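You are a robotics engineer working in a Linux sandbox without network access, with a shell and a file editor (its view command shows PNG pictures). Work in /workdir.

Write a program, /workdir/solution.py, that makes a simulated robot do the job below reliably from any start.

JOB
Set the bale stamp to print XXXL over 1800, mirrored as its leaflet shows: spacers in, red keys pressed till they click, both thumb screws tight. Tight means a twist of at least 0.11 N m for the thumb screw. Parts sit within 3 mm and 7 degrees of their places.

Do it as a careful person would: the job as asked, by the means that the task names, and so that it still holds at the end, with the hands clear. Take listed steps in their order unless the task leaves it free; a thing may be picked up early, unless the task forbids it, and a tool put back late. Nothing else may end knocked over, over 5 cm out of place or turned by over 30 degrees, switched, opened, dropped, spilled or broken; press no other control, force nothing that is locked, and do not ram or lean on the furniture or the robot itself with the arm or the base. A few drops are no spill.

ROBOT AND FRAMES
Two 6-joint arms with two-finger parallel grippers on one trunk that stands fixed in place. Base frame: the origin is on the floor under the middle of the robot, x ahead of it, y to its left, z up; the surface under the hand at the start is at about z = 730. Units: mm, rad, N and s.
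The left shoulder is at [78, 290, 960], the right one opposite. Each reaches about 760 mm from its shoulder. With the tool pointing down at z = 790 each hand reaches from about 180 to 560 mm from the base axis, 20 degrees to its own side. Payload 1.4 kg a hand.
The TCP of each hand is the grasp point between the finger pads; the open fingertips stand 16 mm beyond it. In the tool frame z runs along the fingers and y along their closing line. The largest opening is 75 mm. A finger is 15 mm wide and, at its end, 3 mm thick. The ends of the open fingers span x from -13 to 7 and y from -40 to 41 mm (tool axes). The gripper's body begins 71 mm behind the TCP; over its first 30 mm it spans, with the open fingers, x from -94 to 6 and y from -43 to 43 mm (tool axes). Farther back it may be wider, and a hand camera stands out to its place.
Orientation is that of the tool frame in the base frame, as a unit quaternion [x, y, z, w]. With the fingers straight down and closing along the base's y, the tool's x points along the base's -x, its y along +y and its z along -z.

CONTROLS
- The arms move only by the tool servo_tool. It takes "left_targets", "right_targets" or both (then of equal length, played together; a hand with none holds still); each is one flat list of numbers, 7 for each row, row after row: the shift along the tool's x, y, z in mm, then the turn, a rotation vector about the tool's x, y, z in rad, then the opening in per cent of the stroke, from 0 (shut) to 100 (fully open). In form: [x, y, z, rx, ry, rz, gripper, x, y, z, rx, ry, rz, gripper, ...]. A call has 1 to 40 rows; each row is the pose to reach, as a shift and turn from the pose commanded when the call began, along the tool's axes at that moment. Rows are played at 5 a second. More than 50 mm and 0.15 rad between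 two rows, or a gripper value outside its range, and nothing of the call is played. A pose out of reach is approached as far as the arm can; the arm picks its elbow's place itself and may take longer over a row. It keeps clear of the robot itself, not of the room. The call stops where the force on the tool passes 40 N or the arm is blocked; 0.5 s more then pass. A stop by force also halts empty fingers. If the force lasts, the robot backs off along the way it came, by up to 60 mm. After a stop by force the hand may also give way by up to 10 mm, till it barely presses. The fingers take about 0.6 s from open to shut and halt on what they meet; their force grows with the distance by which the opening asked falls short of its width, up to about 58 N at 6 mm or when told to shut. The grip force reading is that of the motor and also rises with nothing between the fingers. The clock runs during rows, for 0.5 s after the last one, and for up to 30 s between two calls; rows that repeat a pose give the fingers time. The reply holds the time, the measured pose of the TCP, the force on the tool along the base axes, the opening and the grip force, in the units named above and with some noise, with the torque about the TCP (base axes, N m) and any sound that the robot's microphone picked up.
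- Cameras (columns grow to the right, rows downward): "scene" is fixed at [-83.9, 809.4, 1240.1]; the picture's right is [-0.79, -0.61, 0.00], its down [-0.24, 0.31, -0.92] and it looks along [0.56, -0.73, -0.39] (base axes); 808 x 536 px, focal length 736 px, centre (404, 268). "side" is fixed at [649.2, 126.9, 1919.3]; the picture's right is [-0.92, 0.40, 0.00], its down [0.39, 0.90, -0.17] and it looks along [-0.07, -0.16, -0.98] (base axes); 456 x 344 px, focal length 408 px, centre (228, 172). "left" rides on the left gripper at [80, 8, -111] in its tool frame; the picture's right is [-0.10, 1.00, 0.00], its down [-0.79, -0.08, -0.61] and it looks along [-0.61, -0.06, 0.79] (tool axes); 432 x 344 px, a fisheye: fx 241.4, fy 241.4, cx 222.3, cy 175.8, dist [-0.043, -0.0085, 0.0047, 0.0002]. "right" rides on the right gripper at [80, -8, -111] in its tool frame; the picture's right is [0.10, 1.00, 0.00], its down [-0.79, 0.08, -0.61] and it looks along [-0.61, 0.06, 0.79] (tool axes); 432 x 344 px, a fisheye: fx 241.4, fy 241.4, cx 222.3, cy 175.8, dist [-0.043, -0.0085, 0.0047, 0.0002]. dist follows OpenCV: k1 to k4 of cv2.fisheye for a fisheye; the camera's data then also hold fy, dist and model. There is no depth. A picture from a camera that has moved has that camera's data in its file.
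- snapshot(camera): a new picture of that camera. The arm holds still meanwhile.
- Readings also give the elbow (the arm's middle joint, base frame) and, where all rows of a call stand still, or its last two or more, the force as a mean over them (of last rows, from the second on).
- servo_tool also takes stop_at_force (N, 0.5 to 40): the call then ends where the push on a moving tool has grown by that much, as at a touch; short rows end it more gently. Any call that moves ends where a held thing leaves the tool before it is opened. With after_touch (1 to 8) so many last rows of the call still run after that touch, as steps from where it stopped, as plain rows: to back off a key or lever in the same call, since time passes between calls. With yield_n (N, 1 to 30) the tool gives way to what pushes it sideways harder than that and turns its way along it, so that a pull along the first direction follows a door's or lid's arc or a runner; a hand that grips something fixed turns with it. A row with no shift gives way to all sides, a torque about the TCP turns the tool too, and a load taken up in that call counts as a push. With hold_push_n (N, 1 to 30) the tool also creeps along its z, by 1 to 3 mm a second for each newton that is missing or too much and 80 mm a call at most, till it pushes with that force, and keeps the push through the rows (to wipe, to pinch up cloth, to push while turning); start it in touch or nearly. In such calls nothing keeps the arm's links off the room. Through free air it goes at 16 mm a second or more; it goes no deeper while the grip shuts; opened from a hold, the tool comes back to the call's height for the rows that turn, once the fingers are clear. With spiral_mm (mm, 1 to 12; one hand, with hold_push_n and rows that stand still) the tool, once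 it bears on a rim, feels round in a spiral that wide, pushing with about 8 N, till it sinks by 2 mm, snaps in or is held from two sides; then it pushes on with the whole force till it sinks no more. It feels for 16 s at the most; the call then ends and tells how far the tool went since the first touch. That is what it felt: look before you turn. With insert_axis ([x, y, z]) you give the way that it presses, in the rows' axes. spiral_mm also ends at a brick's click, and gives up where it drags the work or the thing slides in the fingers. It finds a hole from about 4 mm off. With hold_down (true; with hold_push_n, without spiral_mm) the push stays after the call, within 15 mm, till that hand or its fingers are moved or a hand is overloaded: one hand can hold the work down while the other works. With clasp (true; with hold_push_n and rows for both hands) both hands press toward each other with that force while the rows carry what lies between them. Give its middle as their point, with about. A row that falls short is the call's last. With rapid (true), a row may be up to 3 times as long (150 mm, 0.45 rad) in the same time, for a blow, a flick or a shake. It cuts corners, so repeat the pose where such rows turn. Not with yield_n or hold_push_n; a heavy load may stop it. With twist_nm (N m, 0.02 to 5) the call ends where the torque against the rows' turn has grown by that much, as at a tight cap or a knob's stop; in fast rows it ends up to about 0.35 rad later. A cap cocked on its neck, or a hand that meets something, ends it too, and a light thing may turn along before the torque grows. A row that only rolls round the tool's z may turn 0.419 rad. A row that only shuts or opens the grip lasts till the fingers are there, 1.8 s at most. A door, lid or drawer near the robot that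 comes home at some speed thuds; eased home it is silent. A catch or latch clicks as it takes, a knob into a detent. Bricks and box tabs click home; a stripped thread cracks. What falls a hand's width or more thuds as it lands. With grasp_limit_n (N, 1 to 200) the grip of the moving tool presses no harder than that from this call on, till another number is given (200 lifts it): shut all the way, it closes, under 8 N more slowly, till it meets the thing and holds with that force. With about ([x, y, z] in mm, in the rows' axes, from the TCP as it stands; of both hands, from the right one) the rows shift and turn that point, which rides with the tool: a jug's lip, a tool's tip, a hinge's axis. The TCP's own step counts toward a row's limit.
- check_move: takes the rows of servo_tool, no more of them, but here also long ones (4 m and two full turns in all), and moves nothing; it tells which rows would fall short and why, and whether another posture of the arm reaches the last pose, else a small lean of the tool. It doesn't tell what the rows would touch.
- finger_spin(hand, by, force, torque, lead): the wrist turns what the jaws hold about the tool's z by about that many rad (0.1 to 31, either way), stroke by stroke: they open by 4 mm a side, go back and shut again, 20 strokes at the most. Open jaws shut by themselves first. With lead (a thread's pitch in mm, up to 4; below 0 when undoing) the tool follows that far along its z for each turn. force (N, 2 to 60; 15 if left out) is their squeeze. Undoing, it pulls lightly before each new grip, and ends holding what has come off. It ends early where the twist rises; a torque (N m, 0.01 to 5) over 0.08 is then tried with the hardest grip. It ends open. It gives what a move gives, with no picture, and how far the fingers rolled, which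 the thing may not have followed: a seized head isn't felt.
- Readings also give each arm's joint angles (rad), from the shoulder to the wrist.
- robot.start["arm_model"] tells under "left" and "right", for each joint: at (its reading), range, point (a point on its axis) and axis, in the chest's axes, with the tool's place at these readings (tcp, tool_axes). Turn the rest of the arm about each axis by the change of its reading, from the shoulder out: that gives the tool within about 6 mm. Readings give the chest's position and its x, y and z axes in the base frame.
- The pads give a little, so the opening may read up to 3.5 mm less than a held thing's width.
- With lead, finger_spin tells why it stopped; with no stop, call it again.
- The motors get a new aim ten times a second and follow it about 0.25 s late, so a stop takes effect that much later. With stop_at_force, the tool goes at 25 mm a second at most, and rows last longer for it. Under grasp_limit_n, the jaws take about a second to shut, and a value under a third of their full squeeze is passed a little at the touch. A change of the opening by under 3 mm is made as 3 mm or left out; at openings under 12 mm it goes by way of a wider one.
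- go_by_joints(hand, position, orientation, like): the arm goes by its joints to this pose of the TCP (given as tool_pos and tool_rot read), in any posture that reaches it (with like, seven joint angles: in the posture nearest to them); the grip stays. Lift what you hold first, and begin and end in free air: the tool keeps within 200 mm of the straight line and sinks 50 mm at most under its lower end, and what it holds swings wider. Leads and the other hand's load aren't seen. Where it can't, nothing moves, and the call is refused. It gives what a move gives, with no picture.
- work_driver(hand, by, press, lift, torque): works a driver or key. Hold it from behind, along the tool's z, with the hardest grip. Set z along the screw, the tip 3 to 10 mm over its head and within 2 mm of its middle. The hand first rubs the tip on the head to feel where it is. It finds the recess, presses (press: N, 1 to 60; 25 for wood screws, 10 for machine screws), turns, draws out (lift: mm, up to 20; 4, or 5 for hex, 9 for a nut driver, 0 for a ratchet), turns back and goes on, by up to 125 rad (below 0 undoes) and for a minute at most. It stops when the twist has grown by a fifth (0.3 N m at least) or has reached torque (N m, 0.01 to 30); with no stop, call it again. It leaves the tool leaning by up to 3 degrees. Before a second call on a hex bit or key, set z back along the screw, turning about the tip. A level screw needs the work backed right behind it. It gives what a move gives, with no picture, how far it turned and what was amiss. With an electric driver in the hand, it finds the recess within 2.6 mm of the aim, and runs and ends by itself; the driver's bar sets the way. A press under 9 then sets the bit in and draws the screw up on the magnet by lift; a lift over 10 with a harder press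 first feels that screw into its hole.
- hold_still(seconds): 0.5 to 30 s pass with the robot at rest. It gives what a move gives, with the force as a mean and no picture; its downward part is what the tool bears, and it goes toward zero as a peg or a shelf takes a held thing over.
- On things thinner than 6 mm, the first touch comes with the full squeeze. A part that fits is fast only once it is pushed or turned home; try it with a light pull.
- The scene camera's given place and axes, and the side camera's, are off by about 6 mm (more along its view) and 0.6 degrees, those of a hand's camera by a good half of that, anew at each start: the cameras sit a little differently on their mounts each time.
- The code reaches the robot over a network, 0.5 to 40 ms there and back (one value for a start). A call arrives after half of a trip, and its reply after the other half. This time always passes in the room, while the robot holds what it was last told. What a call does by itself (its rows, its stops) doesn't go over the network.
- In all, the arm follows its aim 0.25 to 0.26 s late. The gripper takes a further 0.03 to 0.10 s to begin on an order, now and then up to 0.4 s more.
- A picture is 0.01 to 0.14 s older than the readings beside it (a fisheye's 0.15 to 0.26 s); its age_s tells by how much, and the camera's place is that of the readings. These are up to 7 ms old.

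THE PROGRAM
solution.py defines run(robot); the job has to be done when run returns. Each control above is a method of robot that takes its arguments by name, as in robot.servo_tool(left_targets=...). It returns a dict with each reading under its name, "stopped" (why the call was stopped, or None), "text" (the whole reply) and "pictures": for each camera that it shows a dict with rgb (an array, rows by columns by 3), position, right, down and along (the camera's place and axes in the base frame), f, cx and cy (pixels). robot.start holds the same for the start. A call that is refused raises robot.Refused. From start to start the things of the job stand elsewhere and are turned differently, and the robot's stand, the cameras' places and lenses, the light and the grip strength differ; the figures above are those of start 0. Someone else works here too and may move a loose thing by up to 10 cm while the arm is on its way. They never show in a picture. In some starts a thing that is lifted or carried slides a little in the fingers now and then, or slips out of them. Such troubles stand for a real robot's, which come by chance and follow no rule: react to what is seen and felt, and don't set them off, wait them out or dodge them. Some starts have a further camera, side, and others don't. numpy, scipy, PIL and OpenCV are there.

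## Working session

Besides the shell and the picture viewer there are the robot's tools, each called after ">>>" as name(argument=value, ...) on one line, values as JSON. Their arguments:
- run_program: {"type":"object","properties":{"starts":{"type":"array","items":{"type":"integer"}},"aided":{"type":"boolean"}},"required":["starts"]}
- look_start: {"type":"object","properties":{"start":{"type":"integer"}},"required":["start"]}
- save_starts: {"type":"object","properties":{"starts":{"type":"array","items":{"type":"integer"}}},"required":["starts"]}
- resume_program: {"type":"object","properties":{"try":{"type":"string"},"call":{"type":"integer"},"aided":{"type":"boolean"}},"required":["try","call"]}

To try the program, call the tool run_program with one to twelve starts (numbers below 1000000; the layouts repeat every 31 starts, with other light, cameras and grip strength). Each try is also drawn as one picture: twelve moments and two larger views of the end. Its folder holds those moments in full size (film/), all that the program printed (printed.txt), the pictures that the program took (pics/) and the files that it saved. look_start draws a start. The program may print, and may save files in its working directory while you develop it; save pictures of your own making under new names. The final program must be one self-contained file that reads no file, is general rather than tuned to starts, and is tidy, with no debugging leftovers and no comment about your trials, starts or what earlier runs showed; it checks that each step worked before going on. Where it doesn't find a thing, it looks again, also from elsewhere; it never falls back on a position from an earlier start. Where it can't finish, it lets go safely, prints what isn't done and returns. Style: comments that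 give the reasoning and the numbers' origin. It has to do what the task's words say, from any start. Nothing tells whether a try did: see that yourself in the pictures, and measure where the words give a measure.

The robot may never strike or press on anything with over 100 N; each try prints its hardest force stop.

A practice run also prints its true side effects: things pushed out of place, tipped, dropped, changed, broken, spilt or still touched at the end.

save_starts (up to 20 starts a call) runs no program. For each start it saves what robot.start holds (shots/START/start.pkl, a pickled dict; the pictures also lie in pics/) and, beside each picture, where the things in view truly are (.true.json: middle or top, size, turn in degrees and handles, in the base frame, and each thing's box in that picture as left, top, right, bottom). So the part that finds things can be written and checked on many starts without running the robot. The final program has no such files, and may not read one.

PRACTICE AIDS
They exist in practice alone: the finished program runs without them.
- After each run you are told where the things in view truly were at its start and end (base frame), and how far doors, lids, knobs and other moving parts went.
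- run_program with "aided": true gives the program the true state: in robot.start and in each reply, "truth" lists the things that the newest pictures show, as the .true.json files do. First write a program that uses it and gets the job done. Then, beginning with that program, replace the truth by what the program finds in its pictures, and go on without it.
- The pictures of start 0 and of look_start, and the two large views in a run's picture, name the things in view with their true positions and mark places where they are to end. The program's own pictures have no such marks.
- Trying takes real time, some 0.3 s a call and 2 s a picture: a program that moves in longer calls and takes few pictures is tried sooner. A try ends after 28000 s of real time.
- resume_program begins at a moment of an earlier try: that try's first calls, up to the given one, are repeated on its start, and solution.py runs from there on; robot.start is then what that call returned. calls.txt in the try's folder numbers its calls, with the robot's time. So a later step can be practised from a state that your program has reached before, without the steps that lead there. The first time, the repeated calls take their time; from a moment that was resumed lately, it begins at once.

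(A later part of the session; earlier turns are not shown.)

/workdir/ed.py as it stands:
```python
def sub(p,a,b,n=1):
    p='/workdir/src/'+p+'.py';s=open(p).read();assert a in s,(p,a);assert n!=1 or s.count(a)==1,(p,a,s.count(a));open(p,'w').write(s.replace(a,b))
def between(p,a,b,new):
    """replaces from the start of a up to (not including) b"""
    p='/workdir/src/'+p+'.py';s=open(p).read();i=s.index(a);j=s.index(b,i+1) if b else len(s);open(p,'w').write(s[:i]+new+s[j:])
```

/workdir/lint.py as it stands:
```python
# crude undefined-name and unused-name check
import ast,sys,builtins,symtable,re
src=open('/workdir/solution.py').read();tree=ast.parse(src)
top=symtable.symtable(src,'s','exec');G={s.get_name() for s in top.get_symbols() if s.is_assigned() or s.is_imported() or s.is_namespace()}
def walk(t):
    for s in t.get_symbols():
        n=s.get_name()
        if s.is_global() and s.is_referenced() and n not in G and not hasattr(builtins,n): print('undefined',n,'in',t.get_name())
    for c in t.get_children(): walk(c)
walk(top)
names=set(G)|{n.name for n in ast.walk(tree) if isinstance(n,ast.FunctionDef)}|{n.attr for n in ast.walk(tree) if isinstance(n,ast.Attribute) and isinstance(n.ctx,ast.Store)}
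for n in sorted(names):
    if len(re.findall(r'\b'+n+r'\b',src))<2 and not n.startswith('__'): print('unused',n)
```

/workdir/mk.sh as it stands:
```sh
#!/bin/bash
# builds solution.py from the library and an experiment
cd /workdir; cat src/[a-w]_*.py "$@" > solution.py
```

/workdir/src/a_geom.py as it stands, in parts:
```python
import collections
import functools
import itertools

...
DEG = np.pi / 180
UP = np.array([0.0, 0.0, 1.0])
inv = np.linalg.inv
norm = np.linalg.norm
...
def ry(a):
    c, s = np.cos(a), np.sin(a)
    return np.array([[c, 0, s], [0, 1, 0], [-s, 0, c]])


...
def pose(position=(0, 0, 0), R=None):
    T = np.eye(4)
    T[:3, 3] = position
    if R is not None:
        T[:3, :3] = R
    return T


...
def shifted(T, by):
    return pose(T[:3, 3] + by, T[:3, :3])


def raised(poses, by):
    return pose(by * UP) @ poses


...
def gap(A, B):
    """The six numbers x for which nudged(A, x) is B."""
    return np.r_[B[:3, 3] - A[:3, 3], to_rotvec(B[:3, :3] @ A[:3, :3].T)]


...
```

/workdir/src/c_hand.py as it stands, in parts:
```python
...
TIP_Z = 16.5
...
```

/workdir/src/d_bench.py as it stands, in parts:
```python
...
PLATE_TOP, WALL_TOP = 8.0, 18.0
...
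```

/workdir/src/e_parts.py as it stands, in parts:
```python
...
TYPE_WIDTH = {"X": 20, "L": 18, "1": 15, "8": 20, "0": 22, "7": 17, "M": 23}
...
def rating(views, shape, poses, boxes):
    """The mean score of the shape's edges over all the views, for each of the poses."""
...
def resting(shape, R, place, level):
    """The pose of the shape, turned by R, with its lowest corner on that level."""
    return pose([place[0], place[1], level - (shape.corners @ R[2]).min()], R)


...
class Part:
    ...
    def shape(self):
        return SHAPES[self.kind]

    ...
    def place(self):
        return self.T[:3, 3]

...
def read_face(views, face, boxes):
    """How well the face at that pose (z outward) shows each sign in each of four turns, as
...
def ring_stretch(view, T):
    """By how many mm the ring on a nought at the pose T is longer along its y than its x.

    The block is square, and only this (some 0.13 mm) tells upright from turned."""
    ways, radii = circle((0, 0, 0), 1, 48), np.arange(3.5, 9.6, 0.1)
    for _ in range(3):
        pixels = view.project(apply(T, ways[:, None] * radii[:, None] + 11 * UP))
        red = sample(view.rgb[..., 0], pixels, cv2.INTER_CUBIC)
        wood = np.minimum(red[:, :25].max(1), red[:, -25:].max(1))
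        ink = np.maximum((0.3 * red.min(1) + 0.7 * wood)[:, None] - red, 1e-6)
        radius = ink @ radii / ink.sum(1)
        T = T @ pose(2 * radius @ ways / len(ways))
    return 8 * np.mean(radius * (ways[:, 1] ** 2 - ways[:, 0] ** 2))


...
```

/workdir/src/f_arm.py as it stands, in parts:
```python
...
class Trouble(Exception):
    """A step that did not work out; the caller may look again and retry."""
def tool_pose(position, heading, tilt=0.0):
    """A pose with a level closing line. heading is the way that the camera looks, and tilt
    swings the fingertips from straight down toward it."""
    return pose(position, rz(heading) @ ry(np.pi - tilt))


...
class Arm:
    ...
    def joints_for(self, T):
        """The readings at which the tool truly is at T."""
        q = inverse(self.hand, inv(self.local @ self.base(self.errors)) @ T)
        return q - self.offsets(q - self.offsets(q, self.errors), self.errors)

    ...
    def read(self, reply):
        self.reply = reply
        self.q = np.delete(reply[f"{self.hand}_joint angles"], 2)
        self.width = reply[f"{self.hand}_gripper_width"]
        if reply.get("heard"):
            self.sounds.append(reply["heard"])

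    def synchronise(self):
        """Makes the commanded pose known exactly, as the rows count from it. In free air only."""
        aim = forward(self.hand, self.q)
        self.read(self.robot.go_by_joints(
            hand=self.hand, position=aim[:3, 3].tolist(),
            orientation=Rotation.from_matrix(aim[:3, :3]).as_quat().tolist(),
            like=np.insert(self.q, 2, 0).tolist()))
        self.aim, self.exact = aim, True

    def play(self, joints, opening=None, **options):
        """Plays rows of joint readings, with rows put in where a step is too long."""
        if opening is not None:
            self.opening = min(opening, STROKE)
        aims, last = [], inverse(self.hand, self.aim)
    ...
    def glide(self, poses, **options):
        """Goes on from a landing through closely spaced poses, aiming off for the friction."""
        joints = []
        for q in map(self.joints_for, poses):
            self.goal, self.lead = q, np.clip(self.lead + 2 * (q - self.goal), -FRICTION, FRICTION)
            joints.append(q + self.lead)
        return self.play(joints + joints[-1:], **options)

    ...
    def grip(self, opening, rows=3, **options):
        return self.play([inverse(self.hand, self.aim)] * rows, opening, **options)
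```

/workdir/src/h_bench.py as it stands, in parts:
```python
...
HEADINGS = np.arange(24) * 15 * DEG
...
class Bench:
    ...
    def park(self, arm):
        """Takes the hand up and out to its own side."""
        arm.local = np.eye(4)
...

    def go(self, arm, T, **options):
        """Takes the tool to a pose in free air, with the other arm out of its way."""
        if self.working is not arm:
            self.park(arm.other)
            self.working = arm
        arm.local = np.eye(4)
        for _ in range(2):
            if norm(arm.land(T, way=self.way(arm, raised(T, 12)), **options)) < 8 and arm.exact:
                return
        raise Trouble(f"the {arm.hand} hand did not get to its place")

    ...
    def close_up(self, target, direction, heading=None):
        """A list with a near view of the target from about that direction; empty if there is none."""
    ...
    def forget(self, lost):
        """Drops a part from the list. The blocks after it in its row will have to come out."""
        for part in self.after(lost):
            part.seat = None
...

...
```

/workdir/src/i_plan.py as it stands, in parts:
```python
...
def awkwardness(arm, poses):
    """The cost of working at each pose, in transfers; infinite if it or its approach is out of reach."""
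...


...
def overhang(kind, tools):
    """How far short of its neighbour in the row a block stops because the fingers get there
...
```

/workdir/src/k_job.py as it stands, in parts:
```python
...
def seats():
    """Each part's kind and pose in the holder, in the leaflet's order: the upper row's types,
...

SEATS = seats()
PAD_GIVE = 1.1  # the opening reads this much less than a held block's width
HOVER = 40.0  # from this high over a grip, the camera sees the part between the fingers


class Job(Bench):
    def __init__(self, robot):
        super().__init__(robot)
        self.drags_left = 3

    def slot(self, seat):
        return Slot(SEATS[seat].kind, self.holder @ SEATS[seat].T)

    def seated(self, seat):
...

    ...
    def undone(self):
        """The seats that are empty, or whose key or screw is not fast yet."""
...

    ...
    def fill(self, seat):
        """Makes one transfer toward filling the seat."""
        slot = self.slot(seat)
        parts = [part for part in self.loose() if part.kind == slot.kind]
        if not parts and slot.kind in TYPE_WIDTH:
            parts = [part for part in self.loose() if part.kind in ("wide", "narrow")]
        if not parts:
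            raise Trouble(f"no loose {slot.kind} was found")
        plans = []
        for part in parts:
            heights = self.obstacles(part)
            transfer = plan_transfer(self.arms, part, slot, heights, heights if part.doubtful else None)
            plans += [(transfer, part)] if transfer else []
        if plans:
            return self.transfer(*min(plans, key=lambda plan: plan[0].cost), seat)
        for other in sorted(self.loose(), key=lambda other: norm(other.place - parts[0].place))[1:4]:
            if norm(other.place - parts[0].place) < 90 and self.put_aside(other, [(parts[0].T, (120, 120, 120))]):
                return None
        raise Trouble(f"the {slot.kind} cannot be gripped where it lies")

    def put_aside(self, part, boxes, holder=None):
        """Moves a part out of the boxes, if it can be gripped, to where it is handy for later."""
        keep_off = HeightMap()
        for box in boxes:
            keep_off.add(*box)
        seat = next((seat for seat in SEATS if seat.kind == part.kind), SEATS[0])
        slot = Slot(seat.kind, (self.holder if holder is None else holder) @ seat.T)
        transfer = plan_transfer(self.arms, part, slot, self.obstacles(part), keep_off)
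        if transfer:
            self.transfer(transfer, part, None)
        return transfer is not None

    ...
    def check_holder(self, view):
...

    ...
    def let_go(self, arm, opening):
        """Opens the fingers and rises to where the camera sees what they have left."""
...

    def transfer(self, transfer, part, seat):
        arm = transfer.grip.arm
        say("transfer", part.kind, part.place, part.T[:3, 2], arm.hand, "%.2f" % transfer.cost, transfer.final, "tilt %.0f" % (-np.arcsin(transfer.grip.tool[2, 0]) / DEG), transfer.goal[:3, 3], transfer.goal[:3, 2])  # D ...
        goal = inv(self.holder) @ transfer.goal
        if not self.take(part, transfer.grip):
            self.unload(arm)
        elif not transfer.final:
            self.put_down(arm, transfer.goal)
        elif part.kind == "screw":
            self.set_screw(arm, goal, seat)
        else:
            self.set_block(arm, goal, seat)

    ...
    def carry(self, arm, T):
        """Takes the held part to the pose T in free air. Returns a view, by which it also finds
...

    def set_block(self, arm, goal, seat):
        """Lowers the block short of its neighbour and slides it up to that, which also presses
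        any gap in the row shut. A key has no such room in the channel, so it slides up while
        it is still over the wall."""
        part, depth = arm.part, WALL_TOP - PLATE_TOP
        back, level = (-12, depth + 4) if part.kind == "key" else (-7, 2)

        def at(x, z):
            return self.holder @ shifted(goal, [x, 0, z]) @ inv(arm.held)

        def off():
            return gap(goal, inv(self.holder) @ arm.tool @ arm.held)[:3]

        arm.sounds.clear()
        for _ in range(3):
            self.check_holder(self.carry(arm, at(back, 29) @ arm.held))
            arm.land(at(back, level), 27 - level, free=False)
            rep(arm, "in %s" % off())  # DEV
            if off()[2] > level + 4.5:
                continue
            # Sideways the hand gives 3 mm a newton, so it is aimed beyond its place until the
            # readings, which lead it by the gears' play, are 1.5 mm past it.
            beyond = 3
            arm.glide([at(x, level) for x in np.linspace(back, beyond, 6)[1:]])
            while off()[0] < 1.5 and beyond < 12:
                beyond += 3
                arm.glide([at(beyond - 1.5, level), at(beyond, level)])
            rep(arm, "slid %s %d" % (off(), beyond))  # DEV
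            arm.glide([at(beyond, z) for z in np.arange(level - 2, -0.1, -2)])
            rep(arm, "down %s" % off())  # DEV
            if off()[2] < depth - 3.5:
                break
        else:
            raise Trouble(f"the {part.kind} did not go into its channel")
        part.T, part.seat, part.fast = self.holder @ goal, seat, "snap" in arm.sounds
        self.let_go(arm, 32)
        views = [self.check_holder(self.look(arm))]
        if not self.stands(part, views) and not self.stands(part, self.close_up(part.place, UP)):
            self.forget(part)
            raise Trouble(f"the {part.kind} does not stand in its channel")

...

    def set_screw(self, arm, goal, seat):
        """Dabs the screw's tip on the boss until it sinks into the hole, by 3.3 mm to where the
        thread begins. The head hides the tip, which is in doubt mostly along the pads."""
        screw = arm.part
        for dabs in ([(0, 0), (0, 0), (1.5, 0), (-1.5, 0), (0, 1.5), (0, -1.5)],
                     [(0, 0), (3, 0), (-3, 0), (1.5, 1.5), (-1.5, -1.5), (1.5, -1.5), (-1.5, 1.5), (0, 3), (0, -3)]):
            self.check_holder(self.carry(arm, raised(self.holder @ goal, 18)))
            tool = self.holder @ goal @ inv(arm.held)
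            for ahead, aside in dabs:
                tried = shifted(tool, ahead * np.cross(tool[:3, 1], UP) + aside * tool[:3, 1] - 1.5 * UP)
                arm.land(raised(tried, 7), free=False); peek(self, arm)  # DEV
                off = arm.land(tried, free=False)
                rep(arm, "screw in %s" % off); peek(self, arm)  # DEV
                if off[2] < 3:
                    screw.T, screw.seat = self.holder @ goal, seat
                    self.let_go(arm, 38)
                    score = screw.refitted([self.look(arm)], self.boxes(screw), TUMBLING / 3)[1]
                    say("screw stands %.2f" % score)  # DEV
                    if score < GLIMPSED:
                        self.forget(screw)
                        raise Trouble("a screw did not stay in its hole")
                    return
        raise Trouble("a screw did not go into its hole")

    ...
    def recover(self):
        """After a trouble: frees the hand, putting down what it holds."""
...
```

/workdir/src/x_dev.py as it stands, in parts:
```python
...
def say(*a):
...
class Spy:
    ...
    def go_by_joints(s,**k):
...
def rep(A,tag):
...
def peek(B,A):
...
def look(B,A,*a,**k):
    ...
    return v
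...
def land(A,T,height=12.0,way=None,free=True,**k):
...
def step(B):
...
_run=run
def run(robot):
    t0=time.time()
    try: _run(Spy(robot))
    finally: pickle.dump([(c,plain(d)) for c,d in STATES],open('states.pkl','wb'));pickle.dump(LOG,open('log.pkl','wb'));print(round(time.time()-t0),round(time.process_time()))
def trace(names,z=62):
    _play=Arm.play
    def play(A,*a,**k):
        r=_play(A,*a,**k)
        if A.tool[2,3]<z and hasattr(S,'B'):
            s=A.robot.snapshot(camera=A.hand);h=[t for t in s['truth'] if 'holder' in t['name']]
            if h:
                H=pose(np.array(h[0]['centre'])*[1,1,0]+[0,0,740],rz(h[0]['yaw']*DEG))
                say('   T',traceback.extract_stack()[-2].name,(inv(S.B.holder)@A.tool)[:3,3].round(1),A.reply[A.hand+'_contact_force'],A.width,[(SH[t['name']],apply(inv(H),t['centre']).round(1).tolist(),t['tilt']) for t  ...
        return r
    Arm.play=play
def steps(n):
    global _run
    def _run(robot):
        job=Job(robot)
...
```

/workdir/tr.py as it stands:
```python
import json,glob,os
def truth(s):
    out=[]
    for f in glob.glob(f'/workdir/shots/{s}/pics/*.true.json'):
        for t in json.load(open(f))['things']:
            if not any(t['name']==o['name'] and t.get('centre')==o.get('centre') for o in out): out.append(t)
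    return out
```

```bash
cd /workdir && python - <<'E'
from ed import *
between('k_job','''    def set_block(''','''    def set_screw(''','''    def set_block(self, arm, goal, seat):
        """Lowers the block short of its neighbour and slides it up to that, which also presses
        any gap in the row shut. A key has no such room in the channel, so it slides up while
        it is still over the wall; then it is pressed home in the same grip."""
        part, depth = arm.part, WALL_TOP - PLATE_TOP
        is_key = part.kind == "key"
        short = 0 if is_key or BEFORE[seat] is None else min(overhang(part.kind, inv(arm.held)), 5)
        back, level = (-12, depth + 4) if is_key else (-7 + short / 5, 2)

        def at(x, z):
            return self.holder @ shifted(goal, [x - short, 0, z]) @ inv(arm.held)

        def off():
            return gap(goal, inv(self.holder) @ arm.tool @ arm.held)[:3] + [short, 0, 0]

        arm.sounds.clear()
        for _ in range(3):
            self.check_holder(self.carry(arm, at(back, 29) @ arm.held))
            arm.land(at(back, level), 27 - level, free=False)
            rep(arm, "in %s" % off())  # DEV
            if off()[2] > level + 4.5:
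                continue
            # Sideways the hand gives 3 mm a newton, so it is aimed beyond its place until the
            # readings, which lead it by the gears' play, are 1.5 mm past it.
            beyond = 3
            arm.glide([at(x, level) for x in np.linspace(back, beyond, 6)[1:]])
            while off()[0] < 1.5 and beyond < (12 if is_key else 6):
                beyond += 3
                arm.glide([at(beyond - 1.5, level), at(beyond, level)])
            rep(arm, "slid %s %d %.1f" % (off(), beyond, short))  # DEV
            beyond = beyond if is_key else 1.5
            arm.glide([at(beyond, z) for z in np.arange(level - 1, -1.1, -2)])
            rep(arm, "down %s" % off())  # DEV
            if off()[2] < depth / 2:
                break
        else:
            self.misfit(seat, BEFORE[seat])
            raise Trouble(f"the {part.kind} did not go into its channel")
        part.fast = is_key and self.push_till_click(arm, at(2, 0), -UP, 28)
        part.T, part.seat = self.holder @ goal, seat
        self.let_go(arm, 32)
        self.check_block(part, [self.check_holder(self.look(arm))])

    def misfit(self, seat, suspect):
        """Counts a failure at the seat. After every second one, the block in the suspect seat
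        is taken out and set anew, even if it looks right."""
        self.misfits[seat] += 1
        if self.misfits[seat] % 2 == 0 and suspect is not None:
            self.forget(self.seated(suspect))

    def check_block(self, part, views):
        if not (part.fast or self.stands(part, views) or self.stands(part, self.close_up(part.place, UP))):
            self.forget(part)
            raise Trouble(f"the {part.kind} does not stand in its channel")

    def stands(self, part, views):
        """Whether the views show a block upright in its seat, or up to 8 mm short of it."""
        boxes = self.boxes(part)
        if part.kind in TYPE_WIDTH:
            faces = [self.slot(part.seat).T @ pose([x, 0, 12]) for x in (0, -5)]
            best = max(read_face(views, face, boxes)[0][part.kind, 0] for face in faces)
            say("stands", part.kind, "%.2f" % best)  # DEV
            return best > 0.6
        upright, *toppled = (rating(views, part.shape, np.array([
            resting(part.shape, self.holder[:3, :3] @ ry(-pitch * DEG), part.place + x * self.holder[:3, 0], PLATE_TOP + z)
            for x in np.arange(-16 if pitch else -8, 3, 0.5) for z in (0, 1.5)]), boxes).max()
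            for pitch in (0, 45, 60, 75, 90))
        say("stands", part.kind, "%.2f %.2f" % (upright, max(toppled)))  # DEV
        return upright > max(max(toppled) - 0.09, 0.25)

    def proofread(self, seats):
        """Reads the types in those seats once more, from right above."""
        types = [self.seated(seat) for seat in seats]
        views = self.close_up(np.mean([part.place for part in types], 0), UP)
        for part in types:
            self.check_block(part, views)

    @staticmethod
    def push_till_click(arm, tool, way, force):
        """Aims 3 mm farther along the way each time, which adds about 4 N, until a click is
        heard or the force is reached. Returns whether it clicked."""
        for depth in range(3, 40, 3):
            if "snap" in arm.sounds or not arm.exact or arm.reply[f"{arm.hand}_contact_force"][2] > force:
                break
            arm.play([arm.joints_for(shifted(tool, (depth - rest) * way)) + arm.lead for rest in (2, 1, 0, 0)])
        rep(arm, "press %d" % depth)  # DEV
        return "snap" in arm.sounds

    def press(self, key):
        """Presses a key that has not clicked yet with the shut fingertips.

        Tilted by 15 degrees, the hand has its wrist right over them and does not buckle. The
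        push leans toward the row, as the key tips easily the other way and then cannot latch."""
        top = np.r_[key.place[:2], PLATE_TOP + key.shape.size[2]] + 1.5 * self.holder[:3, 0]
        tools = np.array([tool_pose(top, heading, tilt * DEG) for tilt in (15, 25, 5) for heading in HEADINGS])
        tools = tools @ pose([-5, 0, -TIP_Z])
        costs = np.array([awkwardness(arm, tools) + 0.1 * (arm is not self.working) for arm in self.arms])
        costs[:, len(HEADINGS):] += 0.3
        a, k = np.unravel_index(costs.argmin(), costs.shape)
        arm, tool = self.arms[a], inv(self.holder) @ tools[k]
        self.go(arm, raised(tools[k], 20), opening=0)
        self.check_holder(self.look(arm))
        arm.sounds.clear()
        arm.land(raised(self.holder @ tool, 5), free=False)
        key.fast = self.push_till_click(arm, self.holder @ tool, 0.3 * self.holder[:3, 0] - UP, 34)
        self.go(arm, raised(self.holder @ tool, HOVER))
        if not key.fast:
            self.misfit(key.seat, key.seat)
            raise Trouble("a key did not click")

''')
sub('k_job','''SEATS = seats()
''','''SEATS = seats()
BEFORE = [None, 0, 1, 2, None, 4, 5, 6, 3, 7, 8, 9]  # the seat of each block's neighbour toward the handle
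LOCKED_BY = {10: range(0, 4), 11: range(4, 8)}  # the seats of the types that each key locks in
''')
sub('k_job','''        self.drags_left = 3
''','''        self.drags_left = 3
        self.misfits = collections.Counter()
''')
sub('k_job','''        if plans:
            return self.transfer(*min(plans, key=lambda plan: plan[0].cost), seat)
''','''        if plans:
            transfer, part = min(plans, key=lambda plan: plan[0].cost)
            if transfer.final and seat in LOCKED_BY:
                self.proofread(LOCKED_BY[seat])
            return self.transfer(transfer, part, seat, inv(slot.T) @ transfer.goal)
''')
sub('k_job','''            self.transfer(transfer, part, None)
''','''            self.transfer(transfer, part)
''')
sub('k_job','''    def transfer(self, transfer, part, seat):
''','''    def transfer(self, transfer, part, seat=None, turn=None):
        """Carries out a transfer; a final one ends in the seat, with that turn about its z."""
''')
sub('k_job','''        goal = inv(self.holder) @ transfer.goal
''','')
sub('k_job','self.set_screw(arm, goal, seat)','self.set_screw(arm, SEATS[seat].T @ turn, seat)')
sub('k_job','self.set_block(arm, goal, seat)','self.set_block(arm, SEATS[seat].T @ turn, seat)')
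sub('k_job','''                arm.land(raised(tried, 7), free=False); peek(self, arm)  # DEV
''','')
sub('k_job','; peek(self, arm)','')
between('k_job','''def run(robot):''',None,'''def run(robot):
    job, troubles = Job(robot), 0
    for _ in range(150):
        if not job.undone() or troubles > 6:
            break
        try:
            job.step()
        except Trouble as trouble:
            say("TROUBLE", trouble)  # DEV
            troubles += 1
            job.stale = True
    with contextlib.suppress(Trouble):
        job.recover()
    for arm in job.arms:
        job.park(arm)
    say("undone", job.undone())  # DEV

''')
sub('a_geom','import collections\n','import collections\nimport contextlib\n')
sub('f_arm','''        self.read(self.robot.go_by_joints(
            hand=self.hand, position=aim[:3, 3].tolist(),
            orientation=Rotation.from_matrix(aim[:3, :3]).as_quat().tolist(),
            like=np.insert(self.q, 2, 0).tolist()))
        self.aim, self.exact = aim, True
''','''        try:
            self.read(self.robot.go_by_joints(
                hand=self.hand, position=aim[:3, 3].tolist(),
                orientation=Rotation.from_matrix(aim[:3, :3]).as_quat().tolist(),
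                like=np.insert(self.q, 2, 0).tolist()))
        except self.robot.Refused as e:
            say("REFUSED", e)  # DEV
            return  # it is tried again before the next move
        self.aim, self.exact = aim, True
''')
sub('h_bench','''        for _ in range(2):
            if norm(arm.land(T, way''','''        for _ in range(3):
            if norm(arm.land(T, way''')
E
./mk.sh src/x_dev.py; python lint.py; cat dry.py | head -50; cat plansim.py
```

```text
unused on_level
unused os
unused resume
# runs solution.py against a kinematic stand-in that always returns the start's pictures
import os,sys,pickle
os.makedirs('/tmp/dry',exist_ok=True);os.chdir('/tmp/dry')
exec(compile(open('/workdir/solution.py').read(),'/workdir/solution.py','exec'))
sys.path.insert(0,'/workdir');import tr
class Fake:
    class Refused(Exception): pass
    def __init__(s,n):
        s.start=pickle.load(open(f'/workdir/shots/{n}/start.pkl','rb'));s.r=dict(s.start,stopped=None);s.truth=tr.truth(n)
        s.aim={h:forward(h,np.delete(s.start[h+'_joint angles'],2)) for h in SIDE}
    def set(s,h,T):
        s.aim[h]=T;s.r=dict(s.r);s.r[h+'_joint angles']=np.insert(inverse(h,T),2,0);return s.r
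    def go_by_joints(s,hand,position,orientation,like=None): return s.set(hand,pose(position,Rotation.from_quat(orientation).as_matrix()))
    def servo_tool(s,**k):
        for h in SIDE:
            if h+'_targets' in k:
                R=np.reshape(k[h+'_targets'],(-1,7));assert len(R)<=40
                P=[np.eye(4)]+[nudged(np.eye(4),r) for r in R]
                for a,b in zip(P,P[1:]): g=gap(a,b);assert norm(g[:3])<50 and norm(g[3:])<.15,g
                s.set(h,s.aim[h]@P[-1]);s.r['time_s']+=.5+.2*len(R)
        return s.r
    def snapshot(s,camera): return dict(pictures=s.start['pictures'],truth=s.truth)
def fit_camera(view,spread,holder,*a):
    view.information=np.eye(6);view.board_share=view.holder_share=0;return holder
f=Fake(int(sys.argv[1]));run(f);print(f.r['time_s'],len(LOG))
from dev import *
import tr
class R: pass
def world(s):
    W=BOARDS[s%31];r=R();r.start=start(s);arms=[Arm(r,h,W) for h in SIDE];parts=[];rng=np.random.default_rng(s)
    for t in tr.truth(s):
        k=SH.get(t['name'])
        if k is None or k in '7M': continue
        p=apply(inv(W),t['centre']);yaw=t['yaw']*DEG-yaw_of(W);Rm=rz(yaw)
        if t['tilt']>170: Rm=Rm@rx(np.pi)
        elif t['tilt']>20:
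            out=p[:2]-np.clip(p[:2],-BOARD_HALF,BOARD_HALF);a=np.arctan2(out[1],out[0]);a+=wrapped(yaw-a,np.pi/2)
            flat=k!='screw' and abs(2*(p[2]+10)-SHAPES[k].size[0])<abs(2*(p[2]+10)-22)
            Rm=rz(a)@ry(t['tilt']*DEG)@rz(np.pi*rng.integers(2)+(0 if flat else np.pi/2))
        parts.append(Part(k,resting(SHAPES[k],Rm,p,0 if p[2]>6 else -10),1))
    for k,p,y in(('7',(-126,-115),.5),('M',(-64,-50),.1),('stand',(245,100),0),('stand',(245,20),0)): parts.append(Part(k,resting(SHAPES[k],rz(y),p,0),1))
    fixed=clutter([],[]).add(pose([382,-22,17]),(30,30,55)).add(pose([378,-100,5]),(28,45,40)).add(pose([440,140,20]),(180,200,60)).add(inv(W)@SLAB[0],SLAB[1])
    return arms,parts,fixed
def settle(p,t):
    if t.final: return t.goal
    R=t.goal[:3,:3];a=R[:,np.abs(R[2]).argmax()];a=a*np.sign(a[2]);c=np.cross(a,UP)
    return resting(p.shape,from_rotvec(unit(c)*np.arcsin(norm(c)))@R,t.goal[:3,3],0)
def sim(s):
    arms,parts,fixed=world(s);H=pose([0,60,0]);log=[];fx=parts[-4:];loose=parts[:-4]
    def hm(H,*wo):
        h=fixed.copy()
        for b in (holder_boxes(H) if H is not None else [])+[p.box for p in parts if p not in wo]: h.add(*b)
        return h
    way,block=plan_drag(arms,H,fx,loose);g=drag_grip(arms,way,hm(None,*block));H0=H;H=way[-1]
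    log.append(f'H{gap(H0,H)[:2].round()}{yaw_of(H)/DEG:.0f} n{len(way)} g{g.cost:.1f}')
    slots=[]
    for r,row in enumerate(ROWS):
        x=55
        for i,k in enumerate(row):
            w=SHAPES[k].size;slots.append(({'spacer':1,'key':2}.get(k,0),Slot(k,H@pose([x-w[0]/2,ROW_Y[r],8+w[2]/2]))));x-=w[0]
    slots=[q for _,q in sorted(slots,key=lambda a:a[0])]+[Slot('screw',H@pose([x,0,SCREW_ENTERED])) for x in BOSS_X]
    keep=HeightMap()
    for T in way:
        for b in holder_boxes(T)[:2]: keep.add(*b)
    def tag(p,t): return f"{t.grip.arm.hand[0]}{np.degrees(np.arcsin(t.grip.tool[2,0]))*-1:.0f}"+('!' if t.grip.cost>.9 else '')
    for p in block:
        t=plan_transfer(arms,p,[q for q in slots if q.kind==p.kind][0],hm(H0,p),keep)
        if t is None: log.append('NOCLEAR'+p.kind);continue
        p.T=settle(p,t);log.append('clear'+p.kind[0])
    n=0
    for q in slots:
        seq=''
        for it in range(7):
            c=[(plan_transfer(arms,p,q,hm(H,p)),p) for p in loose if p.kind==q.kind];c=[a for a in c if a[0]]
            if not c: seq+=' FAIL';break
            t,p=min(c,key=lambda a:a[0].cost);seq+=tag(p,t);p.T=settle(p,t);n+=1
            if t.final: loose.remove(p);break
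        else: seq+=' LOOP'
        log.append(q.kind[:2]+':'+seq)
    print(s,n,' '.join(log),flush=True)
if __name__=='__main__':
    t0=time.time()
    for s in sys.argv[1:]: sim(int(s))
    print(time.time()-t0)
```

```bash
cd /workdir && (python plansim.py 0 2 16 > /tmp/p1 2>&1 &  python plansim.py 20 21 9 > /tmp/p2 2>&1; wait); cat /tmp/p1 /tmp/p2
```

```text
0 19 H[  60. -100.]10 n12 g0.1 clearX clear8 X:r12 X:l25 X:l25 L:l0l12 1:l25l12 8:r0 0:l12 0:l-25l12 sp:r25 sp:r38r-36r0 ke:l12 ke:r25 sc:l12 sc:r12
2 14 H[ 80. -90.]-20 n10 g0.0 clearX clears X:r12 X:l-12 X:l0 L:l0 1:l0 8:l-12 0:l0 0:l0 sp:l0 sp:r12 ke:l12 ke:r25 sc:r38 sc:l50
16 17 H[ 60. -80.]25 n11 g0.1 clear1 clear0 X:r0 X:l38 X:l25 L:r12 1:r0 8:r0 0:r0 0:l25 sp:r12 sp:r0 ke:r38 ke:r50l50l12 sc:r12 sc:r38l-36
38.27009057998657
20 15 H[-10. -30.]10 n4 g0.0 X:l38 X:l38 X:l25 L:l0l25 1:r38 8:r0 0:l25 0:l12 sp:l25 sp:r0 ke:l25 ke:r25 sc:r-12 sc:r25
21 25 H[ 60. -80.]25 n11 g0.1 clears X:l38 X:l38 X:l38l25 L:l0r12 1:r25 8:l-25r0 0:l0l-36r0 0:l50r50r0 sp:r12 sp:l50!r50r0 ke:r25 ke:r38l50l12 sc:r-12 sc:r38
9 18 H[  80. -120.]15 n14 g0.2 clear0 cleark X:r0 X:r0 X:l38 L:l25l38 1:r38 8:l38 0:r0 0:r0 sp:l25r0 sp:r50l50r12 ke:r0 ke:r0 sc:r12 sc:r-12
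48.4947772026062
```

>>> run_program(starts=[0,16,30,21,28,7,17,9], aided=true)

```text
start 0: the program ran to its end; ended at 3035 s after 1153 calls; force stops 0; side effects: none; picture: runs/022_start0/film.png
truly, at the start (base frame, mm): letter x type middle [393.0, 57.0, 752.0], turned 30.0 degrees; letter x type middle [329.0, 327.0, 752.0], turned -40.0 degrees; letter x type middle [527.0, 214.0, 752.0], turned 6.0 degrees; letter l type middle [323.0, 236.0, 752.0], turned 121.0 degrees; spacer block middle [506.0, -226.0, 750.0], turned 126.0 degrees; figure one type middle [583.0, 314.0, 752.0], turned -96.0 degrees; figure eight type middle [466.0, -79.0, 752.0], turned 87.0 degrees; figure nought type middle [460.0, 216.0, 752.0], turned -13.0 degrees; figure nought type middle [426.0, 388.0, 741.0], turned -176.0 degrees; spacer block middle [679.0, -261.0, 741.0], turned -114.0 degrees; locking key middle [378.0, -94.0, 751.0], turned 99.0 degrees; locking key middle [582.0, -227.0, 751.0], turned 5.0 degrees; thumb screw middle [311.0, -5.0, 741.0], turned -100.0 degrees; thumb screw middle [343.0, -166.0, 751.0], turned -167.0 degrees; figure seven type middle [370.0, 176.0, 752.0], turned -85.0 degrees; spare label bundle middle [385.0, -328.0, 742.0], turned -84.0 degrees
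truly, at the end (base frame, mm): letter x type middle [475.0, -55.0, 760.0], turned 121.0 degrees; letter x type middle [454.0, -20.0, 760.0], turned -59.0 degrees; letter x type middle [465.0, -38.0, 760.0], turned -59.0 degrees; letter l type middle [444.0, -4.0, 760.0], turned -58.0 degrees; spacer block middle [435.0, 11.0, 758.0], turned -59.0 degrees; figure one type middle [429.0, -86.0, 760.0], turned -59.0 degrees; figure eight type middle [420.0, -71.0, 760.0], turned 121.0 degrees; figure nought type middle [398.0, -35.0, 760.0], turned 121.0 degrees; figure nought type middle [409.0, -53.0, 760.0], turned 31.0 degrees; spacer block middle [388.0, -19.0, 758.0], turned -59.0 degrees; locking key middle [427.0, 24.0, 759.0], turned 121.0 degrees; locking key middle [379.0, -4.0, 759.0], turned 122.0 degrees; thumb screw middle [472.0, -105.0, 760.0], turned -107.0 degrees; thumb screw middle [383.0, 43.0, 760.0], turned -147.0 degrees; spare label bundle middle [385.0, -328.0, 742.0], turned -84.0 degrees; small square tray middle [420.0, -440.0, 741.0], turned -90.0 degrees
87 TROUBLE a key did not click
100 TROUBLE a key did not click
117 TROUBLE the 1 does not stand in its channel
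168 TROUBLE the wide is not where it was
242 TROUBLE the fingers did not close on the screw's head
256 TROUBLE a part slipped out of the fingers
289 undone []
2632 302

start 16: the program ran to its end; ended at 1913 s after 679 calls; force stops 0; side effects: none; picture: runs/022_start16/film.png
truly, at the start (base frame, mm): letter x type middle [347.0, 206.0, 752.0], turned -9.0 degrees; letter x type middle [456.0, 287.0, 752.0], turned -86.0 degrees; letter x type middle [338.0, -71.0, 752.0], turned 7.0 degrees; letter l type middle [327.0, 147.0, 752.0], turned 119.0 degrees; spacer block middle [538.0, -297.0, 750.0], turned -135.0 degrees; figure one type middle [395.0, 19.0, 752.0], turned -139.0 degrees; figure eight type middle [327.0, -169.0, 752.0], turned -53.0 degrees; figure nought type middle [444.0, -60.0, 752.0], turned 61.0 degrees; figure nought type middle [559.0, 204.0, 752.0], turned -44.0 degrees; spacer block middle [406.0, -136.0, 750.0], turned -108.0 degrees; locking key middle [620.0, -130.0, 751.0], turned -16.0 degrees; locking key middle [671.0, -69.0, 737.0], turned 166.0 degrees; thumb screw middle [443.0, -296.0, 751.0], turned 119.0 degrees; thumb screw middle [666.0, -217.0, 742.0], turned -87.0 degrees; figure seven type middle [370.0, 126.0, 752.0], turned -85.0 degrees; letter m type middle [435.0, 64.0, 752.0], turned -95.0 degrees
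truly, at the end (base frame, mm): letter x type middle [500.0, -58.0, 760.0], turned -77.0 degrees; letter x type middle [504.0, -78.0, 760.0], turned -77.0 degrees; letter x type middle [509.0, -97.0, 760.0], turned 103.0 degrees; letter l type middle [495.0, -39.0, 760.0], turned -77.0 degrees; spacer block middle [491.0, -23.0, 758.0], turned 103.0 degrees; figure one type middle [387.0, -106.0, 752.0], turned -76.0 degrees; figure eight type middle [448.0, -85.0, 760.0], turned 104.0 degrees; figure nought type middle [359.0, -70.0, 752.0], turned -62.0 degrees; figure nought type middle [370.0, -89.0, 752.0], turned 118.0 degrees; spacer block middle [434.0, -24.0, 758.0], turned -79.0 degrees; locking key middle [488.0, -6.0, 759.0], turned 104.0 degrees; locking key middle [387.0, -37.0, 751.0], turned -60.0 degrees; thumb screw middle [443.0, -296.0, 751.0], turned 119.0 degrees; thumb screw middle [666.0, -217.0, 742.0], turned -87.0 degrees; spare label bundle middle [385.0, -378.0, 742.0], turned -84.0 degrees; thread reel middle [465.0, -380.0, 757.0], turned 90.0 degrees
78 TROUBLE a key did not click
91 TROUBLE a key did not click
111 TROUBLE a key did not click
124 TROUBLE a key did not click
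141 TROUBLE the 1 does not stand in its channel
174 TROUBLE the fingers came down on something
207 TROUBLE the fingers did not close on the spacer as it was seen
207 undone [4, 5, 6, 7, 9, 11, 12, 13]
1709 300

start 30: the program ran to its end; ended at 1737 s after 687 calls; force stops 0; side effects: none; picture: runs/022_start30/film.png
truly, at the start (base frame, mm): letter x type middle [398.0, 96.0, 752.0], turned 124.0 degrees; letter x type middle [587.0, 418.0, 752.0], turned 79.0 degrees; letter x type middle [387.0, 16.0, 752.0], turned 139.0 degrees; letter l type middle [544.0, 311.0, 752.0], turned -144.0 degrees; spacer block middle [624.0, 212.0, 750.0], turned 91.0 degrees; figure one type middle [502.0, 320.0, 752.0], turned -115.0 degrees; figure eight type middle [354.0, 77.0, 752.0], turned 97.0 degrees; figure nought type middle [429.0, 336.0, 752.0], turned -157.0 degrees; figure nought type middle [387.0, 461.0, 752.0], turned 45.0 degrees; spacer block middle [563.0, -133.0, 750.0], turned 81.0 degrees; locking key middle [456.0, 178.0, 751.0], turned 0.0 degrees; locking key middle [330.0, 122.0, 751.0], turned -73.0 degrees; thumb screw middle [471.0, -132.0, 751.0], turned -153.0 degrees; thumb screw middle [374.0, 143.0, 751.0], turned 14.0 degrees; spare label bundle middle [385.0, -228.0, 742.0], turned -84.0 degrees; thread reel middle [465.0, -230.0, 757.0], turned 90.0 degrees
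truly, at the end (base frame, mm): letter x type middle [466.0, 10.0, 760.0], turned 67.0 degrees; letter x type middle [474.0, 28.0, 760.0], turned -113.0 degrees; letter x type middle [458.0, -9.0, 760.0], turned 67.0 degrees; letter l type middle [481.0, 46.0, 760.0], turned -114.0 degrees; spacer block middle [437.0, 83.0, 758.0], turned -113.0 degrees; figure one type middle [406.0, 12.0, 760.0], turned -113.0 degrees; figure eight type middle [413.0, 27.0, 760.0], turned -113.0 degrees; figure nought type middle [421.0, 46.0, 760.0], turned -113.0 degrees; figure nought type middle [429.0, 66.0, 760.0], turned 67.0 degrees; spacer block middle [488.0, 61.0, 758.0], turned 66.0 degrees; locking key middle [495.0, 77.0, 759.0], turned 67.0 degrees; locking key middle [443.0, 99.0, 759.0], turned 67.0 degrees; thumb screw middle [416.0, -35.0, 760.0], turned -176.0 degrees; thumb screw middle [484.0, 123.0, 760.0], turned -5.0 degrees; small square tray middle [420.0, -340.0, 741.0], turned -90.0 degrees; figure seven type middle [370.0, 276.0, 752.0], turned -85.0 degrees
75 TROUBLE a key did not click
88 TROUBLE a key did not click
143 undone []
1599 123

start 21: the program ran to its end; ended at 1969 s after 739 calls; force stops 0; side effects: none; picture: runs/022_start21/film.png
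truly, at the start (base frame, mm): letter x type middle [328.0, 230.0, 752.0], turned -94.0 degrees; letter x type middle [563.0, 340.0, 741.0], turned -178.0 degrees; letter x type middle [613.0, 188.0, 752.0], turned -168.0 degrees; letter l type middle [401.0, 202.0, 752.0], turned 140.0 degrees; spacer block middle [669.0, -37.0, 738.0], turned -119.0 degrees; figure one type middle [433.0, 131.0, 752.0], turned -139.0 degrees; figure eight type middle [441.0, 341.0, 740.0], turned -171.0 degrees; figure nought type middle [497.0, 356.0, 741.0], turned 138.0 degrees; figure nought type middle [290.0, -12.0, 742.0], turned -133.0 degrees; spacer block middle [459.0, -286.0, 750.0], turned -75.0 degrees; locking key middle [628.0, -280.0, 751.0], turned -22.0 degrees; locking key middle [678.0, -157.0, 737.0], turned -138.0 degrees; thumb screw middle [438.0, -142.0, 751.0], turned 111.0 degrees; thumb screw middle [624.0, -95.0, 751.0], turned 106.0 degrees; figure seven type middle [370.0, 126.0, 752.0], turned -85.0 degrees; letter m type middle [435.0, 64.0, 752.0], turned -95.0 degrees
truly, at the end (base frame, mm): letter x type middle [531.0, -95.0, 760.0], turned -72.0 degrees; letter x type middle [518.0, -56.0, 760.0], turned -72.0 degrees; letter x type middle [525.0, -75.0, 760.0], turned 108.0 degrees; letter l type middle [513.0, -38.0, 760.0], turned -72.0 degrees; spacer block middle [455.0, -39.0, 758.0], turned 108.0 degrees; figure one type middle [478.0, -114.0, 760.0], turned -72.0 degrees; figure eight type middle [473.0, -97.0, 760.0], turned -72.0 degrees; figure nought type middle [467.0, -78.0, 760.0], turned 108.0 degrees; figure nought type middle [461.0, -57.0, 760.0], turned 108.0 degrees; spacer block middle [508.0, -22.0, 758.0],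 turned 108.0 degrees; locking key middle [503.0, -6.0, 759.0], turned 108.0 degrees; locking key middle [451.0, -25.0, 759.0], turned 108.0 degrees; thumb screw middle [411.0, -140.0, 751.0], turned 100.0 degrees; thumb screw middle [625.0, -95.0, 751.0], turned 106.0 degrees; spare label bundle middle [385.0, -378.0, 742.0], turned -84.0 degrees; thread reel middle [468.0, -394.0, 757.0], turned 91.0 degrees
101 TROUBLE the fingers came down on something
121 TROUBLE a key did not click
134 TROUBLE a key did not click
154 TROUBLE a key did not click
167 TROUBLE a key did not click
187 TROUBLE a key did not click
200 TROUBLE a key did not click
200 undone [11, 12, 13]
1688 201

start 28: the program ran to its end; ended at 1814 s after 702 calls; force stops 0; side effects: none; picture: runs/022_start28/film.png
truly, at the start (base frame, mm): letter x type middle [446.0, 126.0, 752.0], turned 143.0 degrees; letter x type middle [196.0, 110.0, 741.0], turned -76.0 degrees; letter x type middle [362.0, 130.0, 752.0], turned 9.0 degrees; letter l type middle [230.0, 190.0, 752.0], turned -95.0 degrees; spacer block middle [245.0, -244.0, 750.0], turned -120.0 degrees; figure one type middle [325.0, -140.0, 752.0], turned -84.0 degrees; figure eight type middle [261.0, 247.0, 752.0], turned -133.0 degrees; figure nought type middle [296.0, 25.0, 752.0], turned 95.0 degrees; figure nought type middle [322.0, 249.0, 752.0], turned 165.0 degrees; spacer block middle [229.0, -138.0, 750.0], turned -114.0 degrees; locking key middle [365.0, -153.0, 751.0], turned -63.0 degrees; locking key middle [323.0, 67.0, 751.0], turned 118.0 degrees; thumb screw middle [593.0, -202.0, 741.0], turned 94.0 degrees; thumb screw middle [243.0, -49.0, 751.0], turned 29.0 degrees; blue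 work board middle [385.0, -50.0, 742.0], turned -90.0 degrees; letter m type middle [335.0, 14.0, 752.0], turned -95.0 degrees
truly, at the end (base frame, mm): letter x type middle [470.0, -67.0, 760.0], turned 90.0 degrees; letter x type middle [470.0, -47.0, 760.0], turned -90.0 degrees; letter x type middle [470.0, -87.0, 760.0], turned 90.0 degrees; letter l type middle [470.0, -28.0, 760.0], turned -90.0 degrees; spacer block middle [470.0, -11.0, 758.0], turned -90.0 degrees; figure one type middle [414.0, -90.0, 760.0], turned -90.0 degrees; figure eight type middle [414.0, -72.0, 760.0], turned 90.0 degrees; figure nought type middle [414.0, -52.0, 760.0], turned 90.0 degrees; figure nought type middle [414.0, -30.0, 760.0], turned 90.0 degrees; spacer block middle [414.0, -12.0, 758.0], turned -90.0 degrees; locking key middle [470.0, 6.0, 759.0], turned -90.0 degrees; locking key middle [414.0, 6.0, 759.0], turned 90.0 degrees; thumb screw middle [441.0, -128.0, 760.0], turned 91.0 degrees; thumb screw middle [442.0, 44.0, 760.0], turned 29.0 degrees; thread reel middle [365.0, -430.0, 757.0], turned 90.0 degrees; spare label bundle middle [285.0, -428.0, 742.0], turned -84.0 degrees
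61 TROUBLE a part has been moved
74 TROUBLE a part has been moved
130 TROUBLE a part slipped out of the fingers
160 undone []
1637 144

start 7: the program ran to its end; ended at 1832 s after 716 calls; force stops 0; side effects: none; picture: runs/022_start7/film.png
truly, at the start (base frame, mm): letter x type middle [527.0, 228.0, 752.0], turned 172.0 degrees; letter x type middle [433.0, 110.0, 752.0], turned 142.0 degrees; letter x type middle [587.0, 265.0, 752.0], turned 97.0 degrees; letter l type middle [402.0, 350.0, 752.0], turned -142.0 degrees; spacer block middle [582.0, 202.0, 750.0], turned 152.0 degrees; figure one type middle [692.0, 60.0, 752.0], turned -101.0 degrees; figure eight type middle [570.0, 360.0, 752.0], turned -166.0 degrees; figure nought type middle [456.0, 159.0, 752.0], turned 12.0 degrees; figure nought type middle [381.0, 237.0, 752.0], turned 51.0 degrees; spacer block middle [464.0, 43.0, 750.0], turned 18.0 degrees; locking key middle [379.0, 3.0, 751.0], turned -44.0 degrees; locking key middle [393.0, -159.0, 751.0], turned -111.0 degrees; thumb screw middle [693.0, -213.0, 751.0], turned 131.0 degrees; thumb screw middle [605.0, -218.0, 751.0], turned -12.0 degrees; figure seven type middle [420.0, 176.0, 752.0], turned -85.0 degrees; letter m type middle [485.0, 114.0, 752.0], turned -95.0 degrees
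truly, at the end (base frame, mm): letter x type middle [513.0, -83.0, 760.0], turned 99.0 degrees; letter x type middle [510.0, -63.0, 760.0], turned 99.0 degrees; letter x type middle [507.0, -43.0, 760.0], turned 99.0 degrees; letter l type middle [504.0, -25.0, 760.0], turned -81.0 degrees; spacer block middle [445.0, -17.0, 759.0], turned 99.0 degrees; figure one type middle [458.0, -94.0, 760.0], turned -81.0 degrees; figure eight type middle [455.0, -77.0, 760.0], turned 99.0 degrees; figure nought type middle [452.0, -57.0, 760.0], turned -81.0 degrees; figure nought type middle [449.0, -36.0, 760.0], turned -81.0 degrees; spacer block middle [501.0, -8.0, 758.0], turned -81.0 degrees; locking key middle [498.0, 9.0, 759.0], turned -81.0 degrees; locking key middle [444.0, -2.0, 759.0], turned -81.0 degrees; thumb screw middle [694.0, -213.0, 751.0], turned 131.0 degrees; thumb screw middle [606.0, -219.0, 751.0], turned -12.0 degrees; spare label bundle middle [435.0, -328.0, 742.0], turned -84.0 degrees; small square tray middle [470.0, -440.0, 741.0], turned -90.0 degrees
77 TROUBLE a key did not click
90 TROUBLE a key did not click
110 TROUBLE the key did not go into its channel
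129 TROUBLE the key did not go into its channel
160 TROUBLE a key did not click
173 TROUBLE a key did not click
193 TROUBLE a key did not click
193 undone [11, 12, 13]
1602 204

start 17: the program ran to its end; ended at 1391 s after 439 calls; force stops 0; side effects: none; picture: runs/022_start17/film.png
truly, at the start (base frame, mm): letter x type middle [531.0, 151.0, 752.0], turned -115.0 degrees; letter x type middle [390.0, 397.0, 752.0], turned -35.0 degrees; letter x type middle [369.0, 346.0, 752.0], turned 8.0 degrees; letter l type middle [318.0, 451.0, 741.0], turned 179.0 degrees; spacer block middle [192.0, 66.0, 741.0], turned -104.0 degrees; figure one type middle [235.0, 327.0, 752.0], turned 79.0 degrees; figure eight type middle [190.0, 277.0, 740.0], turned -31.0 degrees; figure nought type middle [473.0, 226.0, 752.0], turned 101.0 degrees; figure nought type middle [494.0, 374.0, 752.0], turned -42.0 degrees; spacer block middle [236.0, -142.0, 750.0], turned 42.0 degrees; locking key middle [192.0, -78.0, 741.0], turned -112.0 degrees; locking key middle [206.0, 10.0, 741.0], turned 70.0 degrees; thumb screw middle [301.0, 50.0, 751.0], turned -60.0 degrees; thumb screw middle [561.0, -26.0, 741.0], turned -178.0 degrees; figure seven type middle [270.0, 226.0, 752.0], turned -85.0 degrees; letter m type middle [335.0, 164.0, 752.0], turned -95.0 degrees
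truly, at the end (base frame, mm): letter x type middle [448.0, 74.0, 760.0], turned -91.0 degrees; letter x type middle [447.0, 34.0, 760.0], turned -91.0 degrees; letter x type middle [447.0, 54.0, 760.0], turned -91.0 degrees; letter l type middle [449.0, 94.0, 760.0], turned -91.0 degrees; spacer block middle [192.0, 66.0, 741.0], turned -104.0 degrees; figure one type middle [392.0, 33.0, 760.0], turned -91.0 degrees; figure eight type middle [260.0, 345.0, 752.0], turned 75.0 degrees; figure nought type middle [473.0, 226.0, 752.0], turned 101.0 degrees; figure nought type middle [494.0, 374.0, 752.0], turned -42.0 degrees; spacer block middle [236.0, -142.0, 750.0], turned 42.0 degrees; locking key middle [192.0, -78.0, 741.0], turned -112.0 degrees; locking key middle [206.0, 10.0, 741.0], turned 70.0 degrees; thumb screw middle [246.0, -12.0, 751.0], turned -24.0 degrees; thumb screw middle [561.0, -26.0, 741.0], turned -178.0 degrees; small square tray middle [320.0, -390.0, 741.0], turned -90.0 degrees; thread reel middle [365.0, -280.0, 757.0], turned 90.0 degrees
27 TROUBLE the spacer is not where it was
78 TROUBLE a part slipped out of the fingers
147 TROUBLE the 8 cannot be gripped where it lies
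162 TROUBLE the left hand did not get to its place
162 TROUBLE the left hand did not get to its place
162 TROUBLE the left hand did not get to its place
162 TROUBLE the left hand did not get to its place
162 undone [5, 6, 7, 8, 9, 10, 11, 12, 13]
1190 236

start 9: the program ran to its end; ended at 1658 s after 627 calls; force stops 0; side effects: none; picture: runs/022_start9/film.png
truly, at the start (base frame, mm): letter x type middle [355.0, -121.0, 742.0], turned -75.0 degrees; letter x type middle [385.0, -12.0, 752.0], turned 173.0 degrees; letter x type middle [473.0, 241.0, 752.0], turned -97.0 degrees; letter l type middle [615.0, 165.0, 752.0], turned 79.0 degrees; spacer block middle [603.0, 107.0, 750.0], turned 65.0 degrees; figure one type middle [481.0, 81.0, 752.0], turned 97.0 degrees; figure eight type middle [387.0, 192.0, 752.0], turned 50.0 degrees; figure nought type middle [498.0, -35.0, 752.0], turned -92.0 degrees; figure nought type middle [381.0, -71.0, 752.0], turned -141.0 degrees; spacer block middle [732.0, -138.0, 738.0], turned 180.0 degrees; locking key middle [501.0, -211.0, 751.0], turned 165.0 degrees; locking key middle [374.0, -274.0, 751.0], turned -171.0 degrees; thumb screw middle [376.0, -218.0, 751.0], turned -173.0 degrees; thumb screw middle [453.0, -324.0, 751.0], turned -66.0 degrees; letter m type middle [485.0, 14.0, 752.0], turned -95.0 degrees; blue work board middle [535.0, -50.0, 742.0], turned -90.0 degrees
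truly, at the end (base frame, mm): letter x type middle [527.0, -155.0, 760.0], turned -77.0 degrees; letter x type middle [522.0, -136.0, 760.0], turned -77.0 degrees; letter x type middle [517.0, -117.0, 760.0], turned 103.0 degrees; letter l type middle [513.0, -98.0, 760.0], turned -77.0 degrees; spacer block middle [509.0, -81.0, 758.0], turned 103.0 degrees; figure one type middle [473.0, -170.0, 760.0], turned -77.0 degrees; figure eight type middle [469.0, -154.0, 760.0], turned -77.0 degrees; figure nought type middle [459.0, -113.0, 760.0], turned -77.0 degrees; figure nought type middle [464.0, -134.0, 760.0], turned -77.0 degrees; spacer block middle [455.0, -95.0, 758.0], turned -77.0 degrees; locking key middle [451.0, -80.0, 759.0], turned -77.0 degrees; locking key middle [505.0, -65.0, 759.0], turned -77.0 degrees; thumb screw middle [377.0, -218.0, 751.0], turned -173.0 degrees; thumb screw middle [454.0, -324.0, 751.0], turned -66.0 degrees; spare label bundle middle [435.0, -428.0, 742.0], turned -84.0 degrees; thread reel middle [515.0, -430.0, 757.0], turned 90.0 degrees
20 TROUBLE the key is not where it was
92 TROUBLE a key did not click
105 TROUBLE a key did not click
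125 TROUBLE a key did not click
138 TROUBLE a key did not click
158 TROUBLE a key did not click
171 TROUBLE a key did not click
171 undone [11, 12, 13]
1462 188
```

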